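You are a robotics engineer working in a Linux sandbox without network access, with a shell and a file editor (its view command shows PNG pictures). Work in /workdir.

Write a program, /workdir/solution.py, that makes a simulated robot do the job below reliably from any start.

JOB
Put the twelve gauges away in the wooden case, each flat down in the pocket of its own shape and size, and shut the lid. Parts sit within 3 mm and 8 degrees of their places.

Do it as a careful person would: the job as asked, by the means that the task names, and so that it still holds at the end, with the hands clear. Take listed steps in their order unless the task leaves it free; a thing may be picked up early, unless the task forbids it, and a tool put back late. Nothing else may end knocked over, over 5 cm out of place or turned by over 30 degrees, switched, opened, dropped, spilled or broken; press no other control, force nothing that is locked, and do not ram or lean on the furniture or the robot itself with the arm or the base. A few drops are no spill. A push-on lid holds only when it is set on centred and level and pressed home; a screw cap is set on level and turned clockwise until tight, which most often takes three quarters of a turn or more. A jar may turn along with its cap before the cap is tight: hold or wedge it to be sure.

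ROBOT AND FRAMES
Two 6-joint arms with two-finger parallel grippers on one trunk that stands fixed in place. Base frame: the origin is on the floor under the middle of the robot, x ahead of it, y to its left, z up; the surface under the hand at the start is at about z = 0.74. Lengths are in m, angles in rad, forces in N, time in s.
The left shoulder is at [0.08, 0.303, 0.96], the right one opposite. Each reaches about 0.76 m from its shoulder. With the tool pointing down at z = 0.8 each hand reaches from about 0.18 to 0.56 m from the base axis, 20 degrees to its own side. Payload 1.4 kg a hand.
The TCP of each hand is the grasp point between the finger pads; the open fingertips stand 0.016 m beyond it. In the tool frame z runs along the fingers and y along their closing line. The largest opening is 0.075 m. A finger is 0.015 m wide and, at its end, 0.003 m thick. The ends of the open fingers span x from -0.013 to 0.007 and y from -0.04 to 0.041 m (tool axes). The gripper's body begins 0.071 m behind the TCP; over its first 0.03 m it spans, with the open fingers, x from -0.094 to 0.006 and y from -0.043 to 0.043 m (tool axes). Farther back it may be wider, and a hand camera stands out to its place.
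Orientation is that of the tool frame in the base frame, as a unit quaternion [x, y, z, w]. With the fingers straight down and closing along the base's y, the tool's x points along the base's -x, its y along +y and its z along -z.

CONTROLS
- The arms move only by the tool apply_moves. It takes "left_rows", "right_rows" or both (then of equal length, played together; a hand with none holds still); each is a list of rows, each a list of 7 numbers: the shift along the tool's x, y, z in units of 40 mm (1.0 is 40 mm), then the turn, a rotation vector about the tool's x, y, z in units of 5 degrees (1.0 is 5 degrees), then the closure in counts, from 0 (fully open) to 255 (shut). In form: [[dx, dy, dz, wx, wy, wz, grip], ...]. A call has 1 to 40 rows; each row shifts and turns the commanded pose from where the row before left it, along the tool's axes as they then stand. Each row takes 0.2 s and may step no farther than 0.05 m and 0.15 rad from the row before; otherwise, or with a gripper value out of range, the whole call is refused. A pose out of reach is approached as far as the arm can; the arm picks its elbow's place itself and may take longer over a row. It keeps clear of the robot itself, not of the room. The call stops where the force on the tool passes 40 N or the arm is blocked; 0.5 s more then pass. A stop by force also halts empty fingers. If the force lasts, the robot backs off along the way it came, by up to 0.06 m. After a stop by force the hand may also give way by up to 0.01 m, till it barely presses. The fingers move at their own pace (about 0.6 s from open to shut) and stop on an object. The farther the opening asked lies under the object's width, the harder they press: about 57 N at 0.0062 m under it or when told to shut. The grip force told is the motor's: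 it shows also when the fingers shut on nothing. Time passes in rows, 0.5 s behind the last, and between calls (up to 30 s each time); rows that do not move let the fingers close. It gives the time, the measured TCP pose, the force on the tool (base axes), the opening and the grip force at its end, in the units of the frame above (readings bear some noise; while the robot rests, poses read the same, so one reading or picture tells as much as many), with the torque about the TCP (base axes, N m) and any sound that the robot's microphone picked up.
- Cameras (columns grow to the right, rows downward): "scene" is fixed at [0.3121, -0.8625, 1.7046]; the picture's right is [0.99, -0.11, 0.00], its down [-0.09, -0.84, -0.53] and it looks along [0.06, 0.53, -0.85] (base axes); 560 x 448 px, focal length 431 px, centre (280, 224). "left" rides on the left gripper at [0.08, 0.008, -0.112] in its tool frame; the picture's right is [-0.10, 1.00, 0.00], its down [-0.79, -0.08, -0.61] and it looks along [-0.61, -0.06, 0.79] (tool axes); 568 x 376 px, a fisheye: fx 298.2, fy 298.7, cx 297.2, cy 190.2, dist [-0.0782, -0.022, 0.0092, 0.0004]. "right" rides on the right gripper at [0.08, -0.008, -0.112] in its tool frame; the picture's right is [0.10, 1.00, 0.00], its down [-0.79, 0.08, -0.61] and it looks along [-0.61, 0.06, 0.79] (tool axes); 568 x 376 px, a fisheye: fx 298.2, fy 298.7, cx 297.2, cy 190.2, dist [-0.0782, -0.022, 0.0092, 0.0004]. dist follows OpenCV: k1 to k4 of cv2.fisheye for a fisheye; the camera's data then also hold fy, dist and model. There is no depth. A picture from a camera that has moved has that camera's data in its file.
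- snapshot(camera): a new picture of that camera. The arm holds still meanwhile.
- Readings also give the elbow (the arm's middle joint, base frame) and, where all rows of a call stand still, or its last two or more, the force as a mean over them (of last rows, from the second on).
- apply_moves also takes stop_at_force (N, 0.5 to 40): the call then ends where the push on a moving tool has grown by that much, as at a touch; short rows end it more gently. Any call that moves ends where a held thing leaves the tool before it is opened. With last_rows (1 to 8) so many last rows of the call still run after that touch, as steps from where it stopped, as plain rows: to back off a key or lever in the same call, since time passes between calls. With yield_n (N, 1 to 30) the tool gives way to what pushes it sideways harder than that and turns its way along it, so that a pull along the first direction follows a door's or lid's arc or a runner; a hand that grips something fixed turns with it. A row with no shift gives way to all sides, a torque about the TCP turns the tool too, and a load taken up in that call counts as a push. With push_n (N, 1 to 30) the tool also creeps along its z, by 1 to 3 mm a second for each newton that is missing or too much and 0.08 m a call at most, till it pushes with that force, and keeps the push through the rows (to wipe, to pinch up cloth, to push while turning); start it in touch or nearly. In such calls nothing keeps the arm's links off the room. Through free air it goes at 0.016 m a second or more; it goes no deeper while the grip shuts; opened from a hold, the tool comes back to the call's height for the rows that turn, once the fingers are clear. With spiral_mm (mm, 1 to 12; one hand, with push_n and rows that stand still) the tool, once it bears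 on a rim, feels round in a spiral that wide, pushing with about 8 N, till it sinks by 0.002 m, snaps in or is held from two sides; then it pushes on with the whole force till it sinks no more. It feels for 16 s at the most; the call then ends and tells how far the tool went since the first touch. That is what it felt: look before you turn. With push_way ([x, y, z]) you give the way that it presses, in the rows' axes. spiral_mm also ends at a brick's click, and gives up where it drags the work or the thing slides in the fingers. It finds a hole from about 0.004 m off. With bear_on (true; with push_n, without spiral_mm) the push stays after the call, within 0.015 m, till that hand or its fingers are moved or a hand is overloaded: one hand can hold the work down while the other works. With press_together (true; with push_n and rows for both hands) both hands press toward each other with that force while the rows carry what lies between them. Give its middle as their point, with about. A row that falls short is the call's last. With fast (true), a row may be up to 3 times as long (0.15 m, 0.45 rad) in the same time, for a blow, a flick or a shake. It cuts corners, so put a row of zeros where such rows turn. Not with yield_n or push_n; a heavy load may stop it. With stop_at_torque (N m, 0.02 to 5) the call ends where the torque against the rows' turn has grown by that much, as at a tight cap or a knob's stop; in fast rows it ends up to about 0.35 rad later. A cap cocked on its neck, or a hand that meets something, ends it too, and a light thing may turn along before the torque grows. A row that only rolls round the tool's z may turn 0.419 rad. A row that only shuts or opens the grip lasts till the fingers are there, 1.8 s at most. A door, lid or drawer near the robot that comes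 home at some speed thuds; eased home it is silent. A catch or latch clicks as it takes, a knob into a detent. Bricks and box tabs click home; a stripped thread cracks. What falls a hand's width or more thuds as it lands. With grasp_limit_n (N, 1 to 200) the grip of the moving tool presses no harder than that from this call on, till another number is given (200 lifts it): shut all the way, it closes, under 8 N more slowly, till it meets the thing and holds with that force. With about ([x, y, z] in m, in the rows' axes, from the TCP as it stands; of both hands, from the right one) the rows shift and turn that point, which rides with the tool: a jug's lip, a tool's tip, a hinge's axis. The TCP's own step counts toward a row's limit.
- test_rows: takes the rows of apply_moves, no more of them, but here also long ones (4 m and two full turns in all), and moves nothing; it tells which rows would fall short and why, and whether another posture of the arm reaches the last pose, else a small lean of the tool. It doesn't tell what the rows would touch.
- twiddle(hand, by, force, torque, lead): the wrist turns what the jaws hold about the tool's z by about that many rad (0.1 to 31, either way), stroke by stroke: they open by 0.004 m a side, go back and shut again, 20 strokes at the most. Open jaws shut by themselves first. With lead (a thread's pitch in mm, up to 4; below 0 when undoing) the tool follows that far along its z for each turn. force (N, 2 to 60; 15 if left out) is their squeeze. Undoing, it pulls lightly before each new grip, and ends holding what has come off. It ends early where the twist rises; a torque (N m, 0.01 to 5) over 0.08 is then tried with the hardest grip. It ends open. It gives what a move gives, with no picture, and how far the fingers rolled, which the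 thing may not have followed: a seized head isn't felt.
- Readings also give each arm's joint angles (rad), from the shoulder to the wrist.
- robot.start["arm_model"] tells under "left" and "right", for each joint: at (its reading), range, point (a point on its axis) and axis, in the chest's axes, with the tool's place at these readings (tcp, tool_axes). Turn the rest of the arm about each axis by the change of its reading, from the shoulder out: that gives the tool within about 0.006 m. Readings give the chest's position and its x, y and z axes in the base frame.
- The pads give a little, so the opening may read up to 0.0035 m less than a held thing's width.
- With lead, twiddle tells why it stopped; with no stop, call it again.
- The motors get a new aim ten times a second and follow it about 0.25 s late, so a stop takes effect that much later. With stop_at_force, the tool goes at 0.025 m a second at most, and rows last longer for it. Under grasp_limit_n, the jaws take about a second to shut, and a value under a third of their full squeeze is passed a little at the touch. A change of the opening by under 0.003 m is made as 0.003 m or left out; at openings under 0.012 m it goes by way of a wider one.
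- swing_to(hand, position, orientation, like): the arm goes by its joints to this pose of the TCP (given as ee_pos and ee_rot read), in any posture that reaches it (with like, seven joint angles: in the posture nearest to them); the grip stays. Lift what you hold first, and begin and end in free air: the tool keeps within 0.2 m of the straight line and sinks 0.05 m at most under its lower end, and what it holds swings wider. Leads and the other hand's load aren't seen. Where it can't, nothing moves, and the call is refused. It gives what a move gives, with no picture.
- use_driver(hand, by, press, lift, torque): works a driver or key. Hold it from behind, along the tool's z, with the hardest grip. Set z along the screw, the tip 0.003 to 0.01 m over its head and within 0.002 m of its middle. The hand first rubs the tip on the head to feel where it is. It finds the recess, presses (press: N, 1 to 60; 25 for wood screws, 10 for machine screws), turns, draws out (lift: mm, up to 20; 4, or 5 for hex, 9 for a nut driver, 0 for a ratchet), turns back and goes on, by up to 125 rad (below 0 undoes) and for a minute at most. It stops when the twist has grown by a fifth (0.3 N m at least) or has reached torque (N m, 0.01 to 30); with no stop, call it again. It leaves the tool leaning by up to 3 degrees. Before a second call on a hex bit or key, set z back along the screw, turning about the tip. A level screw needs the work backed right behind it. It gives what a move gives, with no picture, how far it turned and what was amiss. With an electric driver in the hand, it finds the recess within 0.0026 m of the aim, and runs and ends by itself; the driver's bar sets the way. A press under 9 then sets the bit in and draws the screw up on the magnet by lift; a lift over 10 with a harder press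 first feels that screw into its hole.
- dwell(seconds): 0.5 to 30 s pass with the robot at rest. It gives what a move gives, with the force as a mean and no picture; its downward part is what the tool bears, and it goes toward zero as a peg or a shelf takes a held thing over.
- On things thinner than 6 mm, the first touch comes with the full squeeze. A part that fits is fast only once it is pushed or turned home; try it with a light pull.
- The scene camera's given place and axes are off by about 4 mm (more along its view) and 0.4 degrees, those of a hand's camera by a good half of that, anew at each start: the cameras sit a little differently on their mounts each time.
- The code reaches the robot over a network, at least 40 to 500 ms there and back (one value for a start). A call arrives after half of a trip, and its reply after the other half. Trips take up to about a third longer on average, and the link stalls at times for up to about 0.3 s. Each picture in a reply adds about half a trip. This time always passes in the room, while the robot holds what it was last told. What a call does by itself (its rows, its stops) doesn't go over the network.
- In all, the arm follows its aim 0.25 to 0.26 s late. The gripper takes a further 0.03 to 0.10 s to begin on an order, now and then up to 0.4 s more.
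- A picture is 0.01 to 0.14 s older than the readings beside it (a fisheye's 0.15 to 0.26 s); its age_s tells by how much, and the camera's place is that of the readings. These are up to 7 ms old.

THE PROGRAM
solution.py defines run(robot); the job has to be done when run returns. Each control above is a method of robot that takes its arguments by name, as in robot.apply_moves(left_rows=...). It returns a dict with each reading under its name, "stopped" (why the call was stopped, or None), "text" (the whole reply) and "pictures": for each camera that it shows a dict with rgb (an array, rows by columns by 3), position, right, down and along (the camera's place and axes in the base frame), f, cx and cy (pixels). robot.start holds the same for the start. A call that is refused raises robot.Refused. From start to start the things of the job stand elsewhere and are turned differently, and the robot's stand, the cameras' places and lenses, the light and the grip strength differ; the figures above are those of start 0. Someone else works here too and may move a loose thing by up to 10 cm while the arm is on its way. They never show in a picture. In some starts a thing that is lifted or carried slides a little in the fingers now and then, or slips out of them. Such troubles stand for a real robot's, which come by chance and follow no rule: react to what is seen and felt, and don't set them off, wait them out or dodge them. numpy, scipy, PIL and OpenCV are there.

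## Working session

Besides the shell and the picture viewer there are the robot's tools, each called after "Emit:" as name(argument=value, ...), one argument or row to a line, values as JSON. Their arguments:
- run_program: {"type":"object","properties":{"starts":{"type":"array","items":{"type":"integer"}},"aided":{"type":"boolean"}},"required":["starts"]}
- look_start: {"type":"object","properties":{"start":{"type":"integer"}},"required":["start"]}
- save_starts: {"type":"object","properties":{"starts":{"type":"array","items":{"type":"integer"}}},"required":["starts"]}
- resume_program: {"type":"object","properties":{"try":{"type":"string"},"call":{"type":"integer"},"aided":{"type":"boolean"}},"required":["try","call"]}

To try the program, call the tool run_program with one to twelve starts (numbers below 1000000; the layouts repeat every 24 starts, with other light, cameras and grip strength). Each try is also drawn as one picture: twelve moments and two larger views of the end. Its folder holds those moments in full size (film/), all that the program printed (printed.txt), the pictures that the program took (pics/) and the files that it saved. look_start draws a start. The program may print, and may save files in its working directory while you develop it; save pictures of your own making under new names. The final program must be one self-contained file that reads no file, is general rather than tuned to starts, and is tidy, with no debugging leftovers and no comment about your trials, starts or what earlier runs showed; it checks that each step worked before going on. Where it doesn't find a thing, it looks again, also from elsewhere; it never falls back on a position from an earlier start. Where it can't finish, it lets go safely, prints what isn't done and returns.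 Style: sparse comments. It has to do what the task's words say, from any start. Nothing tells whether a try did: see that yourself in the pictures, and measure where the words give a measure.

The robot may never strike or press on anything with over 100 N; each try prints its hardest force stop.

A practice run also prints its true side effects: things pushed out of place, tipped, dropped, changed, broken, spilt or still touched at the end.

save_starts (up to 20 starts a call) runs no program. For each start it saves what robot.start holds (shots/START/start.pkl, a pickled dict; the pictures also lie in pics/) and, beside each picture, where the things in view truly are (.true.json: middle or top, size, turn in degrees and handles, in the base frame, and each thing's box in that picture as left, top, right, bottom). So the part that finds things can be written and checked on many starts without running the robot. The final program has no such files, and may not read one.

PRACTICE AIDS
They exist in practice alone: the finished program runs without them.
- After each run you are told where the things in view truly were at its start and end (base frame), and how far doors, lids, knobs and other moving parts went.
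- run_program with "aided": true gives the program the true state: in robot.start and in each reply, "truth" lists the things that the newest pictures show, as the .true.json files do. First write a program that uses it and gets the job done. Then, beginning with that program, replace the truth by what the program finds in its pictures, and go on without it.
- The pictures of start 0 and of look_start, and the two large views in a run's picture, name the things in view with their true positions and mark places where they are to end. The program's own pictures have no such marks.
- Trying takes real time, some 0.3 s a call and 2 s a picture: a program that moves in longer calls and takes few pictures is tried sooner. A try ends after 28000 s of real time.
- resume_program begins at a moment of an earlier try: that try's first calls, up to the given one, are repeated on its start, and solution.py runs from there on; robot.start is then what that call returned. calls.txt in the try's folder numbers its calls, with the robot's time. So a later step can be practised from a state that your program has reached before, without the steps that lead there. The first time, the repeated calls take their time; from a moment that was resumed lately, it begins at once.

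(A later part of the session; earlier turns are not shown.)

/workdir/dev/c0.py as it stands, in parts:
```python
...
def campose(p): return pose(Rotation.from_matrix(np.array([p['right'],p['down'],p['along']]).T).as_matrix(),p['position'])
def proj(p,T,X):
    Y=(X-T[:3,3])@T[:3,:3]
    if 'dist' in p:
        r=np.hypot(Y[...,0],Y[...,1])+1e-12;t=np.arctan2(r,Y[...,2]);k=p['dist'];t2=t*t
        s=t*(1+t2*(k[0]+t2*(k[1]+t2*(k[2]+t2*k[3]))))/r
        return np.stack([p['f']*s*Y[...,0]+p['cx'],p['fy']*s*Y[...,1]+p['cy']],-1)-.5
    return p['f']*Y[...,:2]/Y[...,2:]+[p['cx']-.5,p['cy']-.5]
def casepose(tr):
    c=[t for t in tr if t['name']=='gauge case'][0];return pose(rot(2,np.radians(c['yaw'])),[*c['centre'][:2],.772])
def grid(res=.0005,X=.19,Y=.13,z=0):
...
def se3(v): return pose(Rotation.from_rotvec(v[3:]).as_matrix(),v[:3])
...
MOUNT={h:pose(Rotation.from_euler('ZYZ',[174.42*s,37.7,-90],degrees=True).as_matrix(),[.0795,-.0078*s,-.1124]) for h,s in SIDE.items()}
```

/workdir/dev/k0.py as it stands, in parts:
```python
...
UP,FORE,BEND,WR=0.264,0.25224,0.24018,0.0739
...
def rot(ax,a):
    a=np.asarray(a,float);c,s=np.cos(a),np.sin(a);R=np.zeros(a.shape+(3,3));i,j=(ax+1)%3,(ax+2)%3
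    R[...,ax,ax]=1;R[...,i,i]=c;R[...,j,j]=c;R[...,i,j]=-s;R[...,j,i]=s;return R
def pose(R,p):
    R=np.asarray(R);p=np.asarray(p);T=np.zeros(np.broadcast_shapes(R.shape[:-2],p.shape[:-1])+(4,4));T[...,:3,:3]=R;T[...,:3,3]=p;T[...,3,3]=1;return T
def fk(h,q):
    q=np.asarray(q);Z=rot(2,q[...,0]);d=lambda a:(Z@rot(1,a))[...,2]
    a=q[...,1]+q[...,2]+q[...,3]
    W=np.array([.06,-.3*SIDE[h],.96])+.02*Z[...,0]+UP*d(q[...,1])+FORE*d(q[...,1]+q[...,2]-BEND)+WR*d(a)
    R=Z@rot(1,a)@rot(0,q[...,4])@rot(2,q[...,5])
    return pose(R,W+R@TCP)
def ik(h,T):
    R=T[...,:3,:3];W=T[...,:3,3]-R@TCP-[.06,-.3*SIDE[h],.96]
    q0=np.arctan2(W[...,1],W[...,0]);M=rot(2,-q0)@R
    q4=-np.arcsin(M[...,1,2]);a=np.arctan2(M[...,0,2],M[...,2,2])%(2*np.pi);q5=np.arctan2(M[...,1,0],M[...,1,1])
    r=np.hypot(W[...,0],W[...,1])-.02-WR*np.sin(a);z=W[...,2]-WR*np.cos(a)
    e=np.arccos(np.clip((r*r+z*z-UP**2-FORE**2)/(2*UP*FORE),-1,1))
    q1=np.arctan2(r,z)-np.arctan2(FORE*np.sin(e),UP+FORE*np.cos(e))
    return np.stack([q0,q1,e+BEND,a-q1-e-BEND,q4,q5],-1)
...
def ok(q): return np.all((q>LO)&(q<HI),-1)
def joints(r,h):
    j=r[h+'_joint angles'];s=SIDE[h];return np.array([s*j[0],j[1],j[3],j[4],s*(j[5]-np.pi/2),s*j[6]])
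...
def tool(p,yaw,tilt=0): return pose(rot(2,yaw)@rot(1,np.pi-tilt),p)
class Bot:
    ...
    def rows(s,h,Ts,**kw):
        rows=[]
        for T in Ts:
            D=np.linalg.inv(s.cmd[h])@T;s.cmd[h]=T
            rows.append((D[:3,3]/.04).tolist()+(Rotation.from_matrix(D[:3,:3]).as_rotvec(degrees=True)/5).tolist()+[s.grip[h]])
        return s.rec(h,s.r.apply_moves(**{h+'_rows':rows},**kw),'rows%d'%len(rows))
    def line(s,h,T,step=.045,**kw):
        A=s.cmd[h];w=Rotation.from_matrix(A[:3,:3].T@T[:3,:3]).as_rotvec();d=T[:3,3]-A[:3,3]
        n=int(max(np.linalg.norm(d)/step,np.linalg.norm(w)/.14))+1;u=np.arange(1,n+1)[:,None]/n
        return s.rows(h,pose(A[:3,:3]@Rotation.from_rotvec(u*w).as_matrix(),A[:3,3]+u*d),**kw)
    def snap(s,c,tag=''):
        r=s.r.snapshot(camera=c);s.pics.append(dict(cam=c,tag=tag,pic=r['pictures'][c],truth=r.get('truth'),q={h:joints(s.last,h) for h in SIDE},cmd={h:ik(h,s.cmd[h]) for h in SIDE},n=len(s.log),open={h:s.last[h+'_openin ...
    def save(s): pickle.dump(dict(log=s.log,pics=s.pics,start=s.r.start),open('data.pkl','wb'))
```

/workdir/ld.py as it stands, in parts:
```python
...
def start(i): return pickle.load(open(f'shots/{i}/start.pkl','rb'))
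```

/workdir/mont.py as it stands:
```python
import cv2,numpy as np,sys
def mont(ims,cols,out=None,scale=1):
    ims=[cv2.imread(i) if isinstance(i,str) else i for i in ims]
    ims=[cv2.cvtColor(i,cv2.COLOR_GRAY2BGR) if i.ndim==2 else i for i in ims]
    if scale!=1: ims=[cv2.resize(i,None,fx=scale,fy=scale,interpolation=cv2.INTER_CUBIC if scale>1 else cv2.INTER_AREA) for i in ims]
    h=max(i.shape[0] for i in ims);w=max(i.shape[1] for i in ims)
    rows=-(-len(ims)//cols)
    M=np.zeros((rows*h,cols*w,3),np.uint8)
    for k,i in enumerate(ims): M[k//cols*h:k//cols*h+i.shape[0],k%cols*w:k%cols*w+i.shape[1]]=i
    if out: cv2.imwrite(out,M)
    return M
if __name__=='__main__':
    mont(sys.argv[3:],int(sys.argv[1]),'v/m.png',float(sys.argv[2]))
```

View /workdir/v/m.png

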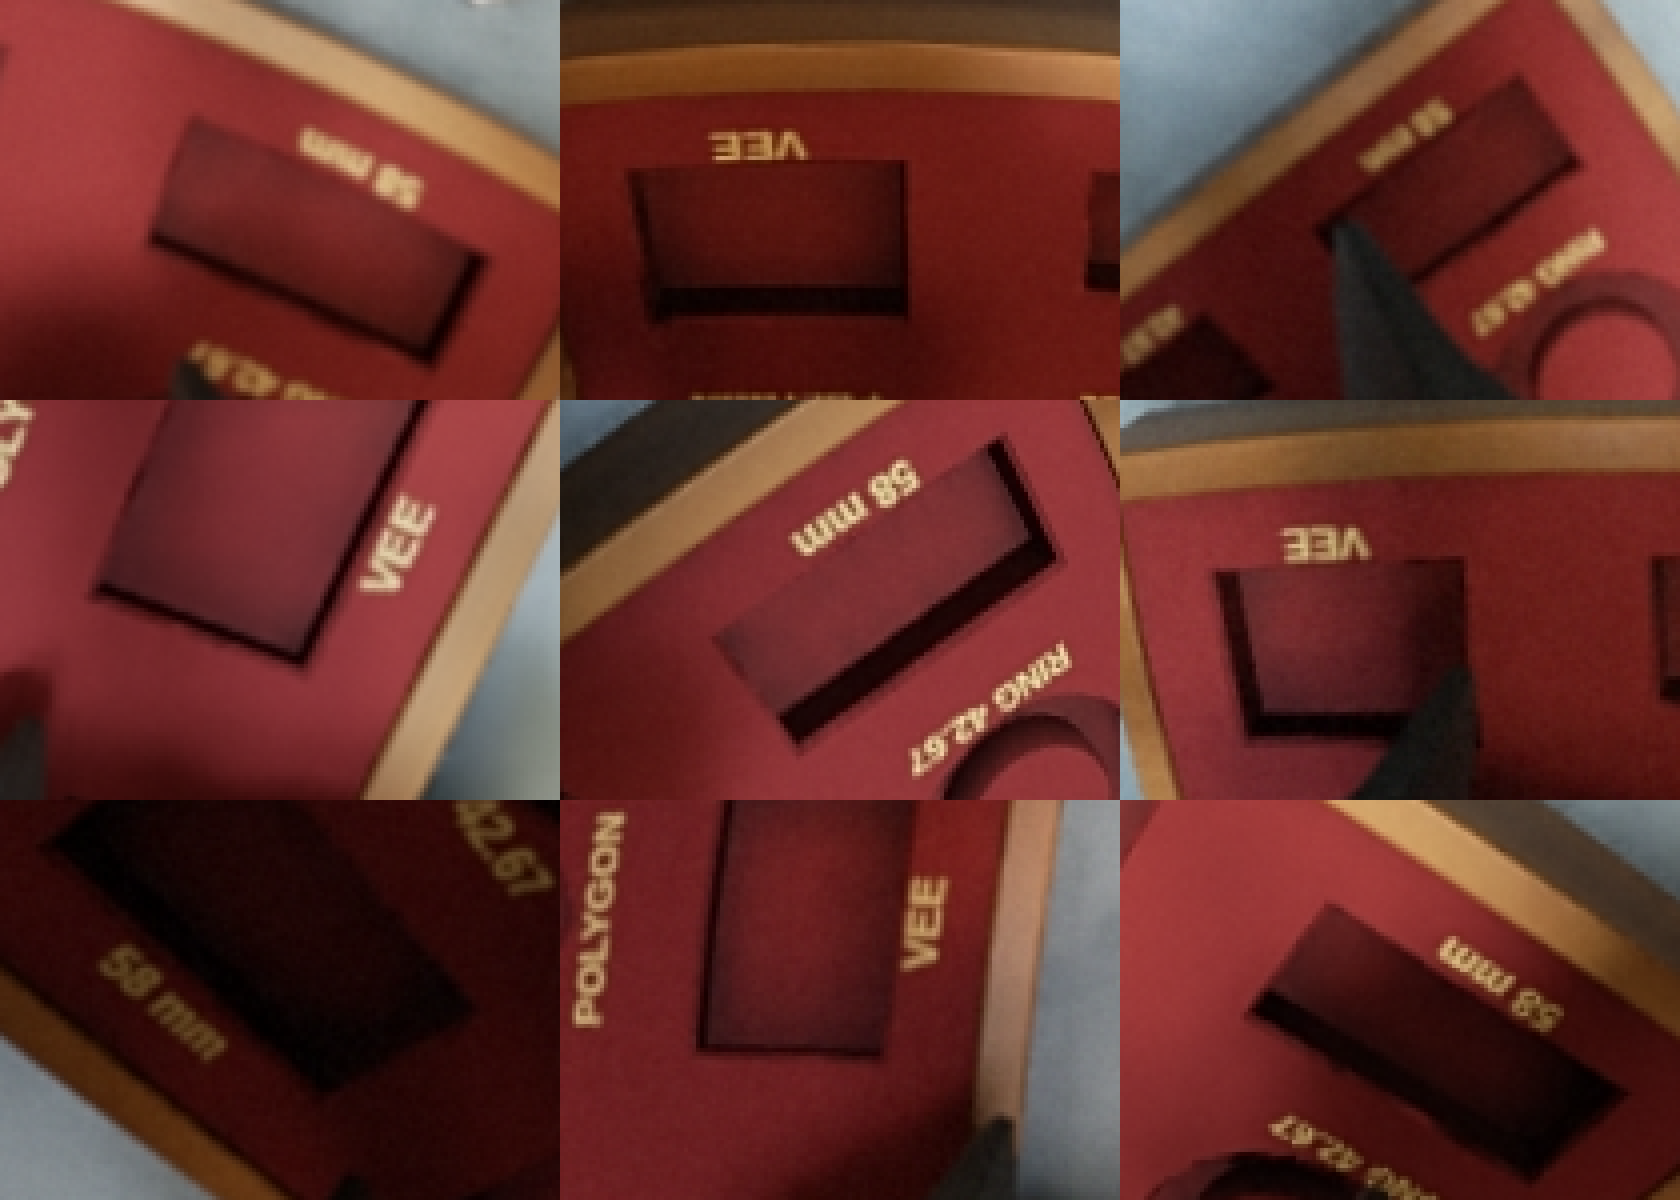

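```bash
cd /workdir; cat > dev/trk.py <<'E'
import os
os.environ['OPENBLAS_NUM_THREADS']='1'
from c0 import *
cv2.setNumThreads(1)
FINGER=[(.016,-.002,.003),(-.01,-.021,.0065),(-.048,-.049,.0226),(-.06,-.058,.0226)]
def box(lo,hi): return np.array([[x,y,z] for x in(lo[0],hi[0]) for y in(lo[1],hi[1]) for z in(lo[2],hi[2])])
def hand_parts(op):
    out=[]
    for s in(-1,1):
        sec=[box((x,s*op/2,z),(.006,s*(op/2+t),z)) for z,x,t in FINGER]
        out+=[np.vstack(sec[i:i+2]) for i in range(3)]
    out.append(box((-.03,op/2-.034,-.072),(.006,op/2+.024,-.06)))
    out.append(box((-.085,-.041,-.16),(-.001,.041,-.066)))
    return out
class View:
    def __init__(s,p):
        s.p=p['pic'];s.h=p['cam'];s.img=s.p['rgb'].astype(np.float32);H,W=s.img.shape[:2]
        m=np.zeros((H,W),np.uint8);m[1:-1,1:-1]=1
        if s.h!='scene':
            y,x=np.mgrid[:H,:W];m[np.hypot(x-s.p['cx'],y-s.p['cy'])>288]=0
            for P in hand_parts(p['open'][s.h]): cv2.fillConvexPoly(m,cv2.convexHull(proj(s.p,MOUNT[s.h],P).round().astype(np.int32)),0)
        s.mask=cv2.erode(m,np.ones((9,9)))
def sample(img,uv):
    f=uv.reshape(len(uv),-1,2).astype(np.float32);return cv2.remap(img,f,None,cv2.INTER_LINEAR).reshape(uv.shape[:-1]+img.shape[2:])
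def rectp(x,y,w,h): return np.array([[x-w/2,y-h/2],[x+w/2,y-h/2],[x+w/2,y+h/2],[x-w/2,y+h/2]])
def segs(poly,ns,trim=1.):
    out=[]
    for a,b,n in zip(poly,np.roll(poly,-1,0),ns):
        d=(b-a);L=np.linalg.norm(d);d=d/L
        for i in range(n): out.append([*(a+d*(trim+(L-2*trim)*(i+.5)/n)),*(d*(L-2*trim)/n/2)])
    return np.array(out)
def circ(x,y,r,n):
    a=np.arange(n)*2*np.pi/n;return np.c_[x+r*np.cos(a),y+r*np.sin(a),-2*np.sin(a),2*np.cos(a)]
PAR=dict(frame=[314,194,0.],z=[-.5,-.3],p0=[-109,-70,59.6,25.6],p1=[-25,-70,44.3,25.6],p2=[42,-70,33.6,25.6],p3=[114,-66,45.6,33.6],
 c0=[-113,-8,29.8,18.4],c1=[-29,-8,24.3,12],c2=[43,-8,18.8,7.2],s0=[-113,66,20],s1=[-38,66,16.5],s2=[34,66,13.5],hex=[114,-2,18.8],ang=[86.7,142.5,52,77.5],
 l0=[-116.8,-86.5,7.5,5.3],l1=[-33,-86.5,17.5,5.3],l2=[34,-86.5,7.5,5.3],l3=[114,-86.5,15.5,5.3],l4=[-113,-41.5,37,5.3],l5=[-29,-36,28.7,5.3],l6=[43,-30.5,28.7,5.3],l7=[114,-28.5,37,5.3],l8=[-113,42,38,4.4],l9=[-38,45.7,38.5,5.3],l10=[34,49,38.5,5.3],l11=[112,48,37,5.3],
 m0=[-104.6,-87.1,13,4],m1=[-15,-87.1,13,4],m2=[46.8,-87.1,13,4])
def model(P):
    L=[]
    def add(s,z,kind): L.append(np.c_[s[:,:2],np.full(len(s),z),s[:,2:],np.zeros(len(s)),np.full(len(s),kind)])
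    add(segs(rectp(0,0,*P['frame'][:2]),[26,16]*2,2),P['frame'][2],0)
    add(segs(rectp(0,0,330,210),[26,16,0,16],2),0,3)
    add(segs(rectp(0,0,330,210),[26,16,0,16],2),-32,4)
    for k,v in P.items():
        z=P['z'][0]
        if k[0]=='p': add(segs(rectp(*v),[[8,6,4,6][int(k[1])],4]*2),z,1)
        if k[0] in'cs': add(circ(*v[:3],20 if k[0]=='c' else 14),z,1)
        if k[0]=='c': add(circ(*v[:2],v[3],[14,10,8][int(k[1])])*[1,1,-.7,-.7],z,1)
        if k=='hex': a=np.radians(np.arange(30,390,60));add(segs(np.c_[np.cos(a),np.sin(a)]*v[2]/.866+v[:2],[3]*6),z,1)
        if k=='ang': add(segs(np.array([[v[0],v[2]],[v[1],v[2]],[v[1]-v[3]+v[2],v[3]],[v[0],v[3]]]),[7,4,4,3],3),z,1)
        if k[0] in'lm': n=max(1,round(PAR0[k][2]/9));add(segs(rectp(*v),[n,int(k not in('l0','l1','l2')),n,int(k[0]=='l')],.3)*[1,1,-1,-1],P['z'][1],2)
    A=np.vstack(L);return A[:,:3]/1000,A[:,3:6]/1000,A[:,6].astype(int)
PAR0={k:list(v) for k,v in PAR.items()}
def measure(v,T,M,R):
    X,D,K=M;uv=proj(v.p,T,X);Jp=np.stack([proj(v.p,T,X+e*1e-5)-uv for e in np.eye(3)],-1)/1e-5
    t=np.einsum('nij,nj->ni',Jp,D);n=np.c_[-t[:,1],t[:,0]];n/=np.linalg.norm(n,axis=1)[:,None]
    st=np.arange(-R-2,R+2.01,.5);pts=uv[:,None,None]+st[None,:,None,None]*n[:,None,None]+np.linspace(-.9,.9,9)[None,None,:,None]*t[:,None,None]
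    c=sample(v.img,pts).mean(2);okm=sample(v.mask,pts[:,:,::4]).min(2)>0
    r,g,b=c[...,0],c[...,1],c[...,2];k=K[:,None]
    f=np.where(k==1,r,np.where(k>=3,b-.3*r,g-.3*r))
    d=f[:,4:]-f[:,:-4];dm=d[:,2:-2];A=c[:,:-8];B=c[:,8:]
    red=lambda c:(c[...,0]>1.7*c[...,1]+2)&(c[...,0]>1.4*c[...,2])
    good=np.where(k==1,red(B)&(A[...,1]<.6*A[...,0]+6),np.where(k>=3,(A[...,0]>1.15*A[...,2])&(B[...,2]>.9*B[...,0]),red(A)&(B[...,0]>B[...,2]*1.1)&(B[...,1]>.4*B[...,0])))
    sc=dm/(3+.06*B.max(-1))*((dm>=d[:,1:-3])&(dm>d[:,3:-1])&good&okm[:,4:-4])
    i=np.argmax(np.minimum(sc,3)*(sc>1)*np.exp(-.5*(st[4:-4]/R*1.5)**2),1);a=np.arange(len(X));s=sc[a,i]
    y0,y1,y2=d[a,i+1],d[a,i+2],d[a,i+3];off=st[i+4]+.25*(y0-y2)/np.minimum(y0-2*y1+y2,-1e-6)
    out=np.c_[D[:,1],-D[:,0],D[:,2]];face=((T[:3,3]-X)*out).sum(1)>0
    w=np.clip(s-.8,0,1.5)/1.5*np.where(K==3,~face,np.where(K==4,face*.3,1))
    return uv+n*off[:,None]*(w>0)[:,None],n,w,np.einsum('ni,nij->nj',n,Jp)
def track(v,T,M,Rs):
    X=M[0]
    for R in Rs:
        z,n,w,g=measure(v,T,M,R);J=np.c_[g,np.cross(X,g)]
        for it in range(4):
            e=((z-proj(v.p,T,X))*n).sum(1);ww=w/(1+(e/(R/3))**2)**2
            dx=np.linalg.solve(J.T@(J*ww[:,None])+np.eye(6)*100,J.T@(ww*e));T=se3(-dx)@T
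    return T,(z,n,ww,g,J)
E
cat > t7.py <<'E'
import sys;sys.path.insert(0,'dev')
from trk import *;from mont import mont
V=pickle.load(open('v/V.pkl','rb'))
keys=[(k,i) for k in PAR for i in range(len(PAR[k]))]
for rep in range(4):
    M=model(PAR);dX=[]
    for k,i in keys:
        PAR[k][i]+=.01;dX.append((model(PAR)[0]-M[0])/.01);PAR[k][i]-=.01
    dX=np.array(dX);H=np.eye(len(keys))*1.;B=0;E=[];W=[]
    for v in V:
        vw=View(v['p']);v['T'],(z,n,w,g,J)=track(vw,v['T'],M,[6,3,2] if rep==0 else [2.5])
        e=((z-proj(vw.p,v['T'],M[0]))*n).sum(1);A=np.einsum('nj,knj->nk',g,dX)
        A=A-J@np.linalg.solve(J.T@(J*w[:,None])+1e-3*np.eye(6),J.T@(A*w[:,None]));H+=A.T@(A*w[:,None]);B=B+A.T@(w*e);E.append(e);W.append(w);v['n']=w.sum();v['H']=J.T@(J*w[:,None])
    dp=np.linalg.solve(H,B);E=np.array(E);W=np.array(W)
    for (k,i),x in zip(keys,dp): PAR[k][i]+=x
    print([np.sqrt(np.average(E[:,M[2]==k]**2,weights=W[:,M[2]==k])).round(3) for k in range(5)],np.percentile(W.sum(1),[0,5,50,100]),abs(dp).max())
for k,x in PAR.items(): print(k,np.round(x,2),end='; ')
pickle.dump(V,open('v/V.pkl','wb'));pickle.dump(PAR,open('v/PAR.pkl','wb'))
E
time python3 t7.py
```

```text
[np.float64(0.286), np.float64(0.351), np.float64(0.346), np.float64(0.269), np.float64(0.436)] [  2.9830186   60.13547053 147.26998215 251.04178683] 2.0712719336020498
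[np.float64(0.238), np.float64(0.315), np.float64(0.252), np.float64(0.225), np.float64(0.498)] [  2.99235783  69.27402245 204.76353943 328.99386167] 1.022071966504259
[np.float64(0.167), np.float64(0.288), np.float64(0.211), np.float64(0.194), np.float64(0.536)] [  2.99052277  75.56869726 221.66207017 350.44451448] 0.30627404217928494
[np.float64(0.14), np.float64(0.283), np.float64(0.205), np.float64(0.189), np.float64(0.586)] [  2.99104664  75.27636742 224.43127114 353.42595854] 0.13301421572762556
frame [ 3.1395e+02  1.9304e+02 -2.9000e-01]; z [-3.24 -1.51]; p0 [-108.28  -68.19   60.26   26.03]; p1 [-21.94 -68.19  44.79  26.03]; p2 [ 45.44 -68.17  33.91  26.09]; p3 [116.62 -64.04  45.89  34.02]; c0 [-112.3    -5.05   30.05   18.58]; c1 [-25.92  -5.04  24.49  12.13]; c2 [46.37 -4.96 18.89  7.09]; s0 [-112.41   68.5    20.01]; s1 [-35.99  68.46  16.58]; s2 [36.33 68.4  13.54]; hex [116.64   0.22  18.97]; ang [ 89.65 144.75  53.83  79.4 ]; l0 [-116.64  -85.35    7.42    5.68]; l1 [-30.59 -85.36  16.3    5.66]; l2 [ 36.81 -85.37   6.1    5.81]; l3 [116.44 -85.18  14.81   6.19]; l4 [-112.72  -39.16   38.05    5.6 ]; l5 [-26.07 -33.73  29.06   5.56]; l6 [ 46.18 -28.11  29.14   5.61]; l7 [116.52 -26.28  36.92   5.6 ]; l8 [-112.69   44.02   38.89    4.86]; l9 [-36.21  47.51  38.89   5.76]; l10 [36.3  50.69 39.04  5.75]; l11 [114.54  49.16  36.23   5.97]; m0 [-103.49  -85.85   13.55    4.48]; m1 [-12.27 -85.82  14.36   4.49]; m2 [ 49.75 -85.79  14.47   4.51]; 
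real	0m21.626s
user	0m18.867s
sys	0m2.632s
```

```bash
cd /workdir; sed -i 's/add(segs(rectp(0,0,330,210),\[26,16,0,16\],2),-32,4)/add(segs(rectp(0,0,330,210),[26,16,0,16],2),P["bot"][0],4)/; s/^PAR=dict(/PAR=dict(bot=[-32.],/' dev/trk.py; sed -i 's/^keys=/PAR.update(pickle.load(open("v\/PAR.pkl","rb")))\nkeys=/; s/range(4):/range(10):/' t7.py; python3 t7.py | tail -2 | sed 's/np.float64//g'
```

```text
[(0.133), (0.282), (0.203), (0.155), (0.275)] [  2.99069708  75.00920248 226.31893097 354.72681527] 0.0013152288740197983
bot [-28.04]; frame [3.1321e+02 1.9251e+02 2.5000e-01]; z [-2.76 -0.99]; p0 [-108.07  -67.95   60.04   25.96]; p1 [-21.89 -67.97  44.68  26.  ]; p2 [ 45.31 -67.99  33.85  26.13]; p3 [116.3  -63.83  45.9   33.96]; c0 [-112.06   -4.96   29.98   18.53]; c1 [-25.84  -4.95  24.43  12.11]; c2 [46.26 -4.87 18.86  7.09]; s0 [-112.15   68.4    19.97]; s1 [-35.91  68.36  16.55]; s2 [36.24 68.29 13.52]; hex [116.36   0.27  18.95]; ang [ 89.49 144.43  53.75  79.27]; l0 [-116.43  -85.09    7.32    5.68]; l1 [-30.55 -85.11  16.27   5.62]; l2 [ 36.73 -85.11   6.14   5.79]; l3 [116.18 -84.93  14.74   6.15]; l4 [-112.52  -39.     37.98    5.58]; l5 [-26.02 -33.6   28.99   5.55]; l6 [ 46.06 -28.    29.08   5.6 ]; l7 [116.23 -26.18  36.82   5.59]; l8 [-112.47   43.95   38.77    4.84]; l9 [-36.13  47.43  38.8    5.75]; l10 [36.2  50.6  38.94  5.74]; l11 [114.26  49.06  36.14   5.96]; m0 [-103.32  -85.59   13.64    4.46]; m1 [-12.27 -85.57  14.37   4.48]; m2 [ 49.64 -85.54  14.42   4.5 ]; 
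```

```bash
cd /workdir; python3 - <<'E'
import pickle
P=pickle.load(open('v/PAR.pkl','rb'))
for k,v in dict(p0=(-108,-68),p1=(-22,-68),p2=(45,-68),p3=(116,-64),c0=(-112,-5),c1=(-26,-5),c2=(46,-5),hex=(116,0),s0=(-112,68),s1=(-36,68),s2=(36,68)).items(): P[k][:2]=v
P['out']=[330.,210.,0,330.,210.];P['z']=[-3,-1.2]
pickle.dump(P,open('v/PAR.pkl','wb'))
s=open('dev/trk.py').read()
s=s.replace('add(segs(rectp(0,0,330,210),[26,16,0,16],2),0,3)','add(segs(rectp(0,0,*P["out"][:2]),[26,16,0,16],2),P["out"][2],3)').replace('rectp(0,0,330,210),[26,16,0,16],2),P["bot"]','rectp(0,0,*P["out"][3:]),[26,16,0,16],2),P["bot"]')
open('dev/trk.py','w').write(s)
s=open('t7.py').read()
s=s.replace("for i in range(len(PAR[k]))]","for i in range(len(PAR[k])) if not(k[0] in 'pcsh' and i<2) and (k,i)!=('z',0)]").replace('range(10)','range(5)')
open('t7.py','w').write(s)
E
python3 t7.py | tail -2 | sed 's/np.float64//g'
cat > t8.py <<'E'
import sys;sys.path.insert(0,'dev')
from trk import *
from scipy.optimize import least_squares
np.set_printoptions(linewidth=200,suppress=True,precision=2)
V=pickle.load(open('v/V.pkl','rb'))
def log(T): return np.concatenate([T[...,:3,3],Rotation.from_matrix(T[...,:3,:3]).as_rotvec()],-1)
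def grav(h,q):
    def U(q):
        T=fk(h,q);a1=q[...,1];a2=a1+q[...,2]-BEND;a3=a1+q[...,2]+q[...,3];E=UP*np.cos(a1);K=E+FORE*np.cos(a2);W=K+WR*np.cos(a3)
        return 9.81*(1.47*E/2+.98*(E+K)/2+.47*(K*.25+W*.75)+.4*W+.7*((T@[-.04,0,-.09,1])[...,2]))
    return np.stack([-(U(q+e*1e-5)-U(q))/1e-5 for e in np.eye(6)],-1)
if __name__=='__main__':
 for s in (1,13,23,22,20,7):
  for h in SIDE:
    W=[v for v in V if v['s']==s and v['h']==h and v['n']>120]
    if not W: continue
    q=np.array([ik(h,campose(v['p']['pic'])@inv(MOUNT[h])) for v in W]);Tm=np.array([v['T'] for v in W]);C=W[0]['C'];tau=grav(h,q);lag=np.array([v['p']['cmd'][h] for v in W])-q
    def dq(x): return ik(h,C@se3(np.r_[x[:2],0,0,0,x[2]])@Tm@inv(MOUNT[h]@se3(x[3:9])))-q
    def res(x): return np.r_[(dq(x)-x[9:15]-tau*x[15:21]).ravel()/.003,x[:2]/.0004,x[2]/.005,x[3:6]/.002,x[6:9]/.004,x[15:]/.1]
    r=least_squares(res,np.zeros(21),loss='soft_l1');x=r.x;e=r.fun[:len(W)*6].reshape(-1,6)*3
    print(s,h,len(W),'mount',x[3:9]*1e3,'off',x[9:15]*1e3,'comp',x[16:21]*1e3,'res',e.std(0))
    if s==23:
        for a,b,c in zip(e[:10],tau,lag): print(a,b,c*1e3)
E
python3 t8.py
```

```text
[(0.141), (0.284), (0.203), (0.15), (0.229)] [  2.99004835  75.11862473 225.23464127 352.5113471 ] 0.04863633729938494
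bot [-29.3]; frame [ 3.1284e+02  1.9234e+02 -1.2000e-01]; z [-3.   -1.29]; p0 [-108.    -68.     59.88   25.96]; p1 [-22.   -68.    44.57  25.98]; p2 [ 45.   -68.    33.8   26.06]; p3 [116.   -64.    45.86  34.02]; c0 [-112.    -5.    29.9   18.5]; c1 [-26.    -5.    24.37  12.09]; c2 [46.   -5.   18.83  7.08]; s0 [-112.     68.     19.96]; s1 [-36.    68.    16.55]; s2 [36.   68.   13.53]; hex [116.     0.    18.96]; ang [ 89.26 144.16  53.56  79.05]; l0 [-116.38  -85.03    7.29    5.66]; l1 [-30.65 -85.06  16.32   5.61]; l2 [ 36.53 -85.08   6.24   5.78]; l3 [115.86 -84.92  14.73   6.13]; l4 [-112.46  -39.03   37.9     5.57]; l5 [-26.15 -33.63  28.93   5.55]; l6 [ 45.83 -28.05  29.04   5.6 ]; l7 [115.95 -26.24  36.82   5.58]; l8 [-112.39   43.79   38.67    4.84]; l9 [-36.2   47.28  38.73   5.74]; l10 [36.02 50.46 38.9   5.73]; l11 [114.02  48.94  36.14   5.95]; m0 [-103.31  -85.53   13.65    4.45]; m1 [-12.42 -85.52  14.29   4.47]; m2 [ 49.42 -85.52  14.31   4.5 ]; out [329.85 209.79  -0.48 329.07 208.91]; 1 left 22 mount [-1.44  1.32 -2.86 -2.11 -2.01 -0.66] off [-27.26   1.19 -51.69  21.62 -74.43  33.84] comp [ 0.5  10.07  3.03 -0.8  33.27] res [2.43 2.9  3.32 2.35 3.89 3.6 ]
1 right 20 mount [-0.08  0.76  3.19 -3.35  0.84  0.66] off [  7.22  -6.64  14.55 -17.22  29.45 -20.12] comp [ 0.54 -0.82  9.15 20.57 42.95] res [3.01 2.06 2.47 2.65 1.95 3.15]
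13 left 12 mount [-0.61 -0.01  3.64 -1.36 -2.53 -1.34] off [ -0.39  10.69  10.55  -3.13 -16.98   0.25] comp [ -0.39  -1.77  11.78  22.82 -50.72] res [4.36 2.93 2.82 4.3  3.44 6.84]
13 right 21 mount [ 0.39 -2.21 -0.66  1.77  2.23  1.37] off [ -7.48   7.96 -40.89  49.29   3.97  11.94] comp [ 0.23  7.06  8.53 14.18  1.66] res [3.56 3.19 4.04 3.3  2.1  4.72]
23 left 19 mount [-1.2  -2.04 -1.46  1.55  1.09  1.51] off [ 16.84   9.97 -45.92  62.02  16.17   1.65] comp [ 1.04  5.39  9.21 19.65 35.94] res [3.58 3.53 7.82 5.62 2.6  2.45]
[ 4.2  -1.3  -6.41  4.08  1.91  3.26] [-0.   11.45  5.4   0.7  -0.1   0.01] [ -1.33  16.16 -10.47 -15.82  10.8  -12.58]
[  3.79  -1.98  14.69 -14.64  -0.22   2.74] [-0.    6.96  5.52  0.52 -0.01  0.01] [-12.87 -17.47  13.72 -13.79 -16.11 -15.35]
[-4.03 -2.59  0.1  -1.79 -0.86 -3.88] [-0.   10.08  5.39  0.4  -0.13  0.01] [  1.43  19.52 -16.8    8.77  12.99  10.71]
[-4.05  0.22 -6.45  0.91 -0.59 -3.  ] [-0.   11.99  5.39  0.31 -0.11  0.01] [  2.99  15.74  -0.35  -1.4  -10.95   4.76]
[-0.49  5.68 -9.22  4.3   0.86  3.09] [-0.   11.98  5.26  0.3   0.03 -0.  ] [  0.97 -15.77   7.45 -11.99 -12.91 -15.12]
[0.02 3.45 2.58 0.5  1.81 0.1 ] [-0.    9.72  5.03  0.31  0.07 -0.01] [ -3.12 -26.37  13.54 -12.65 -14.57   8.05]
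[ -5.34  11.07 -21.49  12.38  -0.01  -4.22] [-0.   10.96  4.89 -0.2   0.12 -0.  ] [  1.46  28.09 -25.21  14.73 -11.09 -12.44]
[ 3.63 -0.29 -0.64 -0.34 -8.04 -1.61] [-0.   13.04  5.11  0.06 -0.   -0.  ] [-4.5   2.05 15.58 95.8  12.63  6.95]
[-3.33 -4.81  7.07 -2.37  2.34 -0.46] [-0.   12.6   5.24  0.18 -0.01  0.  ] [  3.04 -42.25  35.63 -26.07 -10.63 -17.31]
[-1.55  0.18 -9.39  4.01 -0.49  0.16] [-0.   12.43  4.98 -0.12 -0.02 -0.  ] [  4.68  15.7   16.81   6.98   0.97 -13.88]
23 right 20 mount [ 0.09 -1.16 -2.06 -4.16 -0.01 -0.03] off [ -1.01  -3.98 -17.09 -84.38  14.5   -6.9 ] comp [ 1.13  0.85 11.75 19.87 55.79] res [2.78 3.61 4.29 3.8  2.68 5.07]
[-3.54 -0.92 -2.26  1.58  1.83  1.01] [-0.   10.23  4.5  -0.23  0.01  0.  ] [ -0.31  22.8  -25.74  15.79  -0.74  11.6 ]
[-4.2   0.46  4.69  1.29  0.97 -8.39] [-0.    8.97  4.73  0.28  0.03 -0.  ] [  0.42 -22.08  10.21 -12.23   8.46  10.93]
[ 1.12  6.24 -2.26  2.94  4.97 10.61] [-0.    8.38  4.6  -0.27  0.08 -0.01] [  3.31 -22.62  -1.54  15.68  10.67 -10.95]
[ 2.07 -1.83 10.01 -9.37 -3.51 -3.05] [-0.   11.74  5.3   0.27 -0.07  0.  ] [-7.99 15.36 -1.16  6.28 12.34 10.69]
[ 2.29  4.56 -4.33  5.4   1.77 -0.97] [-0.   11.22  5.14  0.04 -0.12  0.  ] [ -7.22 -27.77   9.21  -3.44  11.84  12.47]
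[ 0.05 -2.65 -4.07  3.05  0.28  0.46] [-0.    8.33  4.91  0.43  0.02 -0.  ] [  0.08 -19.64   8.7  -12.29 -11.54 -12.41]
[-4.42 -1.7   3.87 -3.53  1.41 -5.28] [-0.    9.18  5.24  0.37  0.09 -0.01] [  1.57  15.89 -11.4    7.68  -9.39  10.82]
[ 1.65  7.95 -6.29  2.29  1.33  1.31] [-0.    7.45  5.54  0.5   0.06  0.  ] [  4.03 -20.15  15.27  16.54   9.88  -9.66]
[-2.64  6.76  1.39  2.73  4.79 -0.55] [-0.    8.16  4.93  0.3  -0.08  0.01] [  4.08  15.86  10.95 -12.8   12.02 -13.46]
[ 0.47 -0.52  1.46 -4.53 -0.73 -6.19] [-0.    9.1   5.17  0.45 -0.15  0.01] [ -6.32  19.06 -17.26  11.51  13.26  12.73]
22 left 20 mount [-0.85  0.67  2.14 -4.36 -1.34 -0.47] off [  4.25   3.43 -33.68   3.16  -4.18  -4.8 ] comp [ 0.33  6.82  7.85 19.21 37.37] res [2.96 1.7  2.48 3.32 1.58 2.37]
22 right 22 mount [ 1.47  0.99 -3.55  2.31  0.33 -0.49] off [ 27.63  -1.26  -7.44 -34.8   68.46   0.33] comp [  0.88  -0.02  11.34 -24.79  31.79] res [2.55 3.12 2.97 3.49 5.96 5.03]
20 left 20 mount [ 1.59  0.53 -1.78  1.34  4.01  1.5 ] off [  5.6   -6.43 -44.75 -35.14  12.42  47.54] comp [ 1.5   8.33  0.84 11.78 28.97] res [3.33 3.98 4.53 4.49 2.14 2.98]
20 right 19 mount [ 0.26 -0.94 -3.34  0.26  2.71  1.76] off [ -6.86 -18.11  -8.44   4.61  -3.09  27.08] comp [1.88 4.04 9.57 2.37 8.74] res [3.31 2.94 2.78 2.11 2.63 2.74]
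7 left 21 mount [ 1.85 -1.93  2.73 -4.78 -0.23 -1.06] off [ -2.27 -21.25 -38.   -27.14  -4.6  -16.88] comp [ 2.03  8.55 -0.2  32.82  2.42] res [2.98 3.86 3.73 3.56 2.67 3.76]
```

```bash
cd /workdir; cat > solution.py <<'E'
import sys; sys.path.insert(0,'/workdir/dev')
from k0 import *
def grav(h,q):
    def U(q):
        T=fk(h,q);a1=q[...,1];a2=a1+q[...,2]-BEND;a3=a1+q[...,2]+q[...,3];E=UP*np.cos(a1);K=E+FORE*np.cos(a2);W=K+WR*np.cos(a3)
        return 9.81*(1.47*E/2+.98*(E+K)/2+.47*(K*.25+W*.75)+.4*W+.7*((T@[-.04,0,-.09,1])[...,2]))
    return np.stack([-(U(q+e*1e-5)-U(q))/1e-5 for e in np.eye(6)],-1)
def run(robot):
    b=Bot(robot); T={t['name']:t for t in robot.start['truth']}; c=T['gauge case']; h='right'
    C=pose(rot(2,np.radians(c['yaw'])),[*c['centre'][:2],.772]); lidtest=c['centre'][1]<-.1
    off,comp=(np.array([27.63,-1.26,-7.44,-34.8,68.46,.33]),np.array([0,.88,0,11.3,-24.8,31.8])) if lidtest else (np.array([-7.48,7.96,-40.89,49.29,3.97,11.94]),np.array([0,.23,7.06,8.53,14.18,1.66]))
    def K(T):
        q=ik(h,T); q=q-(off+comp*grav(h,q))/1000
        if not ok(q): print('bad',q)
        return fk(h,q)
    def rep(tag):
        t={t['name']:t for t in b.last['truth']}
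        print(tag,b.last['t'],t.get('gauge case lid',{}).get('now'),t['gauge case']['centre'],t['gauge case']['yaw'],b.last['right_force'],b.last['right_opening'],[l for l in b.last['text'].split('\n') if 'sound' in l or 'heard' in l])
    try:
        b.snap('scene')
        if lidtest:
            def H(a,tilt,back=0):
                L=C@pose(rot(0,-np.radians(a)),[0,.107,0]); p=(L@[0,-.2214,.0142,1])[:3]
                return K(tool(p,np.radians(c['yaw']+90),np.radians(tilt))@pose(np.eye(3),[0,0,-back-.005]))
            b.line(h,H(112,70,.12)); b.rows(h,[b.cmd[h]]); b.snap(h)
            b.line(h,H(112,55,.05)); b.rows(h,[b.cmd[h]]); b.snap(h)
            b.line(h,H(112,55,0),.01); b.snap(h); b.snap('scene'); a=112
            for a2 in (98,85,70,50,30):
                b.grip[h]=255; b.rows(h,[b.cmd[h]],grasp_limit_n=15); rep('grip')
                b.rows(h,[H(x,55) for x in np.linspace(a,a2,6)]); rep('moved'); a=a2
                b.grip[h]=0; b.rows(h,[b.cmd[h]]); rep('open')
                b.rows(h,[b.cmd[h]]); rep('wait'); b.rows(h,[b.cmd[h]]*10); rep('wait'); b.snap(h); b.snap('scene')
                if [t['now'] for t in b.last['truth'] if 'now' in t][0]<a-15: break
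            b.line(h,H(10,30,.08)); b.rows(h,[b.cmd[h]]); b.snap(h)
        else:
            P=lambda x,y,z:K(tool((C@[x,y,z,1])[:3],.5,.25))
            b.grip[h]=255; b.line(h,P(.116,-.064,.04)); b.rows(h,[b.cmd[h]]); b.line(h,P(.116,-.064,.002),.01); b.snap(h); rep('in')
            for y in np.arange(-.075,-.14,-.01):
                b.line(h,P(.116,y,.002),.005); rep('drag')
                if b.last['stopped']: break
            b.snap(h); b.snap('scene')
    finally:
        b.save()
E
```

```text
(no output)
```

Emit:
run_program(
  starts=[22,13],
  aided=true,
)

```text
start 22: the program ran to its end; ended at 74 s after 48 calls; force stops 0; side effects: none; picture: runs/006_start22/film.png
truly, at the start (base frame, m): gauge case middle [0.419, -0.117, 0.756], turned -90.0 degrees; long gauge block middle [0.246, 0.057, 0.752], turned -23.0 degrees; medium gauge block middle [0.619, -0.219, 0.752], turned 92.0 degrees; short gauge block middle [0.652, -0.019, 0.752], turned 93.0 degrees; vee block middle [0.31, -0.454, 0.754], turned 73.0 degrees; large ring gauge middle [0.251, -0.339, 0.752], turned 137.0 degrees; medium ring gauge middle [0.229, 0.209, 0.752], turned -107.0 degrees; small ring gauge middle [0.27, -0.526, 0.752], turned -34.0 degrees; hexagon gauge middle [0.338, 0.345, 0.752], turned -96.0 degrees; angle gauge middle [0.252, -0.244, 0.752], turned -132.0 degrees; large master sphere middle [0.316, 0.254, 0.761], turned 150.0 degrees; medium master sphere middle [0.353, 0.168, 0.757], turned -112.0 degrees; small master sphere middle [0.401, 0.237, 0.754], turned -114.0 degrees; sphere rest middle [0.48, 0.216, 0.746], turned -90.0 degrees; gauge case lid middle [0.59, -0.117, 0.863], turned to 112.0 degrees (shut 0.0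, open 112.0)
truly, at the end (base frame, m): gauge case middle [0.419, -0.117, 0.756], turned -90.0 degrees; long gauge block middle [0.246, 0.057, 0.752], turned -23.0 degrees; medium gauge block middle [0.619, -0.219, 0.752], turned 92.0 degrees; short gauge block middle [0.652, -0.019, 0.752], turned 93.0 degrees; vee block middle [0.31, -0.454, 0.754], turned 73.0 degrees; large ring gauge middle [0.251, -0.339, 0.752], turned 137.0 degrees; medium ring gauge middle [0.229, 0.209, 0.752], turned -107.0 degrees; small ring gauge middle [0.27, -0.526, 0.752], turned -34.0 degrees; hexagon gauge middle [0.338, 0.345, 0.752], turned -96.0 degrees; angle gauge middle [0.252, -0.244, 0.752], turned -132.0 degrees; large master sphere middle [0.316, 0.254, 0.761], turned 150.0 degrees; medium master sphere middle [0.353, 0.168, 0.757], turned -112.0 degrees; small master sphere middle [0.401, 0.237, 0.754], turned -114.0 degrees; sphere rest middle [0.48, 0.216, 0.746], turned -90.0 degrees; gauge case lid middle [0.59, -0.117, 0.863], turned to 112.0 degrees (shut 0.0, open 112.0)
truly, parts that move: gauge case lid turns from 0 (shut) to 112 (open) degrees: 112 at the start, 112 to 112 on the way, 112 at the end
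grip 13.6 112.0 [0.419, -0.117, 0.756] -90.0 [-6.3, -2.0, -1.5] 0.0 []
moved 15.4 112.0 [0.419, -0.117, 0.756] -90.0 [7.4, 2.5, 0.6] 0.0 []
open 16.9 112.0 [0.419, -0.117, 0.756] -90.0 [7.5, 2.0, 1.5] 0.0749 []
wait 17.8 112.0 [0.419, -0.117, 0.756] -90.0 [7.4, 2.8, 0.4] 0.0749 []
wait 20.4 112.0 [0.419, -0.117, 0.756] -90.0 [7.9, 2.3, 1.2] 0.0749 []
grip 26.2 112.0 [0.419, -0.117, 0.756] -90.0 [6.6, 2.5, -0.3] 0.0 []
moved 28.1 112.0 [0.419, -0.117, 0.756] -90.0 [6.0, 1.1, 3.1] 0.0 []
open 29.8 112.0 [0.419, -0.117, 0.756] -90.0 [-1.4, -0.3, -0.6] 0.0749 []
wait 30.6 112.0 [0.419, -0.117, 0.756] -90.0 [-0.8, -1.4, -0.8] 0.0749 []
wait 33.3 112.0 [0.419, -0.117, 0.756] -90.0 [-0.6, -1.6, -1.5] 0.0749 []
grip 39.0 112.0 [0.419, -0.117, 0.756] -90.0 [-0.6, -0.3, -1.1] 0.001 []
moved 40.9 112.0 [0.419, -0.117, 0.756] -90.0 [4.8, 2.0, 2.1] 0.001 []
open 42.2 112.0 [0.419, -0.117, 0.756] -90.0 [3.9, 2.2, 0.1] 0.0744 []
wait 43.1 112.0 [0.419, -0.117, 0.756] -90.0 [4.4, 1.9, 0.6] 0.0744 []
wait 45.7 112.0 [0.419, -0.117, 0.756] -90.0 [4.2, 0.6, 0.7] 0.0744 []
grip 51.5 112.0 [0.419, -0.117, 0.756] -90.0 [3.0, 1.5, 0.0] 0.0 []
moved 53.3 112.0 [0.419, -0.117, 0.756] -90.0 [4.6, 2.9, 1.0] 0.0 []
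open 54.6 112.0 [0.419, -0.117, 0.756] -90.0 [3.1, 2.8, 0.5] 0.0749 []
wait 55.5 112.0 [0.419, -0.117, 0.756] -90.0 [4.6, 3.0, 1.5] 0.0749 []
wait 58.1 112.0 [0.419, -0.117, 0.756] -90.0 [3.3, 1.6, 0.5] 0.0749 []
grip 64.2 112.0 [0.419, -0.117, 0.756] -90.0 [2.5, 1.0, 0.2] 0.0 []
moved 66.1 112.0 [0.419, -0.117, 0.756] -90.0 [2.9, 0.7, 1.3] 0.0 []
open 67.4 112.0 [0.419, -0.117, 0.756] -90.0 [2.5, 2.1, 0.7] 0.0746 []
wait 68.2 112.0 [0.419, -0.117, 0.756] -90.0 [4.0, 1.4, 0.8] 0.0746 []
wait 70.9 112.0 [0.419, -0.117, 0.756] -90.0 [2.9, 1.3, 1.1] 0.0746 []

start 13: the program ran to its end; ended at 14 s after 14 calls; force stops 0; side effects: gauge case is still touched; picture: runs/006_start13/film.png
truly, at the start (base frame, m): gauge case middle [0.427, 0.014, 0.756], turned -88.0 degrees; long gauge block middle [0.321, 0.366, 0.752], turned 24.0 degrees; medium gauge block middle [0.602, -0.141, 0.752], turned 162.0 degrees; short gauge block middle [0.362, 0.25, 0.752], turned -127.0 degrees; vee block middle [0.481, -0.291, 0.754], turned 176.0 degrees; large ring gauge middle [0.689, -0.173, 0.752], turned -140.0 degrees; medium ring gauge middle [0.643, 0.277, 0.752], turned 83.0 degrees; small ring gauge middle [0.373, -0.403, 0.752], turned 164.0 degrees; hexagon gauge middle [0.466, 0.334, 0.752], turned -161.0 degrees; angle gauge middle [0.55, -0.337, 0.752], turned -27.0 degrees; large master sphere middle [0.458, 0.262, 0.761], turned 179.0 degrees; medium master sphere middle [0.289, 0.289, 0.757], turned -84.0 degrees; small master sphere middle [0.334, 0.441, 0.754], turned 138.0 degrees; sphere rest middle [0.53, 0.316, 0.746], turned -90.0 degrees; gauge case lid middle [0.598, 0.018, 0.863], turned to 112.0 degrees (shut 0.0, open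 112.0)
truly, at the end (base frame, m): gauge case middle [0.427, 0.014, 0.756], turned -88.0 degrees; long gauge block middle [0.321, 0.366, 0.752], turned 24.0 degrees; medium gauge block middle [0.602, -0.141, 0.752], turned 162.0 degrees; short gauge block middle [0.362, 0.25, 0.752], turned -127.0 degrees; vee block middle [0.481, -0.291, 0.754], turned 176.0 degrees; large ring gauge middle [0.689, -0.173, 0.752], turned -140.0 degrees; medium ring gauge middle [0.643, 0.277, 0.752], turned 83.0 degrees; small ring gauge middle [0.373, -0.403, 0.752], turned 164.0 degrees; hexagon gauge middle [0.466, 0.334, 0.752], turned -161.0 degrees; angle gauge middle [0.55, -0.337, 0.752], turned -27.0 degrees; large master sphere middle [0.458, 0.262, 0.761], turned 179.0 degrees; medium master sphere middle [0.289, 0.289, 0.757], turned -84.0 degrees; small master sphere middle [0.334, 0.441, 0.754], turned 138.0 degrees; gauge case lid middle [0.598, 0.018, 0.863], turned to 112.0 degrees (shut 0.0, open 112.0); sphere rest middle [0.53, 0.316, 0.746], turned -90.0 degrees
truly, parts that move: gauge case lid turns from 0 (shut) to 112 (open) degrees: 112 at the start, 112 to 112 on the way, 112 at the end
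in 5.0 112.0 [0.427, 0.014, 0.756] -88.0 [0.5, -1.0, 6.1] 0.0 []
drag 6.4 112.0 [0.427, 0.014, 0.756] -88.0 [3.0, 1.1, 7.5] 0.0 []
drag 7.7 112.0 [0.427, 0.014, 0.756] -88.0 [4.0, 0.5, 5.8] 0.0 []
drag 8.9 112.0 [0.427, 0.014, 0.756] -88.0 [5.9, 1.7, 2.0] 0.0 []
drag 10.2 112.0 [0.427, 0.014, 0.756] -88.0 [5.1, 1.0, 2.6] 0.0 []
drag 11.4 112.0 [0.427, 0.014, 0.756] -88.0 [7.2, 1.5, -0.2] 0.0 []
drag 12.7 112.0 [0.427, 0.014, 0.756] -88.0 [9.8, 1.4, -1.2] 0.0 []
drag 13.9 112.0 [0.427, 0.014, 0.756] -88.0 [10.9, 1.4, -2.9] 0.0 []
```

```bash
cd /workdir; P=runs/006_start22/pics; python3 mont.py 3 1 $(ls $P/*.png | sed -n '5,9p;19p') $(ls runs/006_start13/pics/*.png | tail -3); python3 - <<'E'
import sys;sys.path.insert(0,'dev')
from c0 import *
np.set_printoptions(linewidth=200,suppress=True,precision=3)
for s in (22,13):
  for l in pickle.load(open(f'runs/006_start{s}/data.pkl','rb'))['log'][:10:2]: print(l['cmd'],joints(l['r'],'right')-l['cmd'],l['r']['right_ee_pos'])
E
```

```text
[ 0.515  0.098  2.041 -0.145  0.436  0.203] [-0.009 -0.016  0.025  0.08  -0.047  0.001] [0.4891, -0.125, 0.9884]
[0.396 0.444 1.437 0.366 0.272 0.253] [ 0.004 -0.032  0.034 -0.106  0.031 -0.016] [0.5843, -0.1223, 1.0205]
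[0.361 0.609 1.297 0.332 0.245 0.23 ] [ 0.007 -0.024  0.024  0.014  0.011  0.006] [0.6076, -0.1237, 0.974]
[0.406 0.411 1.529 0.309 0.28  0.259] [-0.01   0.025 -0.018 -0.002 -0.018 -0.011] [0.5695, -0.1227, 0.9818]
[0.406 0.411 1.529 0.309 0.28  0.259] [-0.01   0.024 -0.014 -0.002 -0.017 -0.008] [0.5686, -0.123, 0.9808]
[0.575 0.453 1.947 0.438 0.013 0.053] [-0.003 -0.027  0.02   0.038 -0.018 -0.009] [0.3629, -0.1017, 0.8186]
[0.575 0.542 1.994 0.305 0.013 0.053] [ 0.003 -0.027 -0.015  0.034 -0.01  -0.001] [0.375, -0.0926, 0.7884]
[0.606 0.491 2.083 0.269 0.02  0.083] [-0.009 -0.011 -0.037 -0.011  0.011 -0.013] [0.3717, -0.091, 0.7883]
[0.638 0.444 2.162 0.238 0.028 0.114] [-0.008  0.003 -0.029 -0.036  0.026 -0.013] [0.3527, -0.0925, 0.7823]
[0.673 0.398 2.238 0.211 0.037 0.149] [-0.024  0.009 -0.032 -0.092  0.047 -0.027] [0.3481, -0.0919, 0.7836]
```

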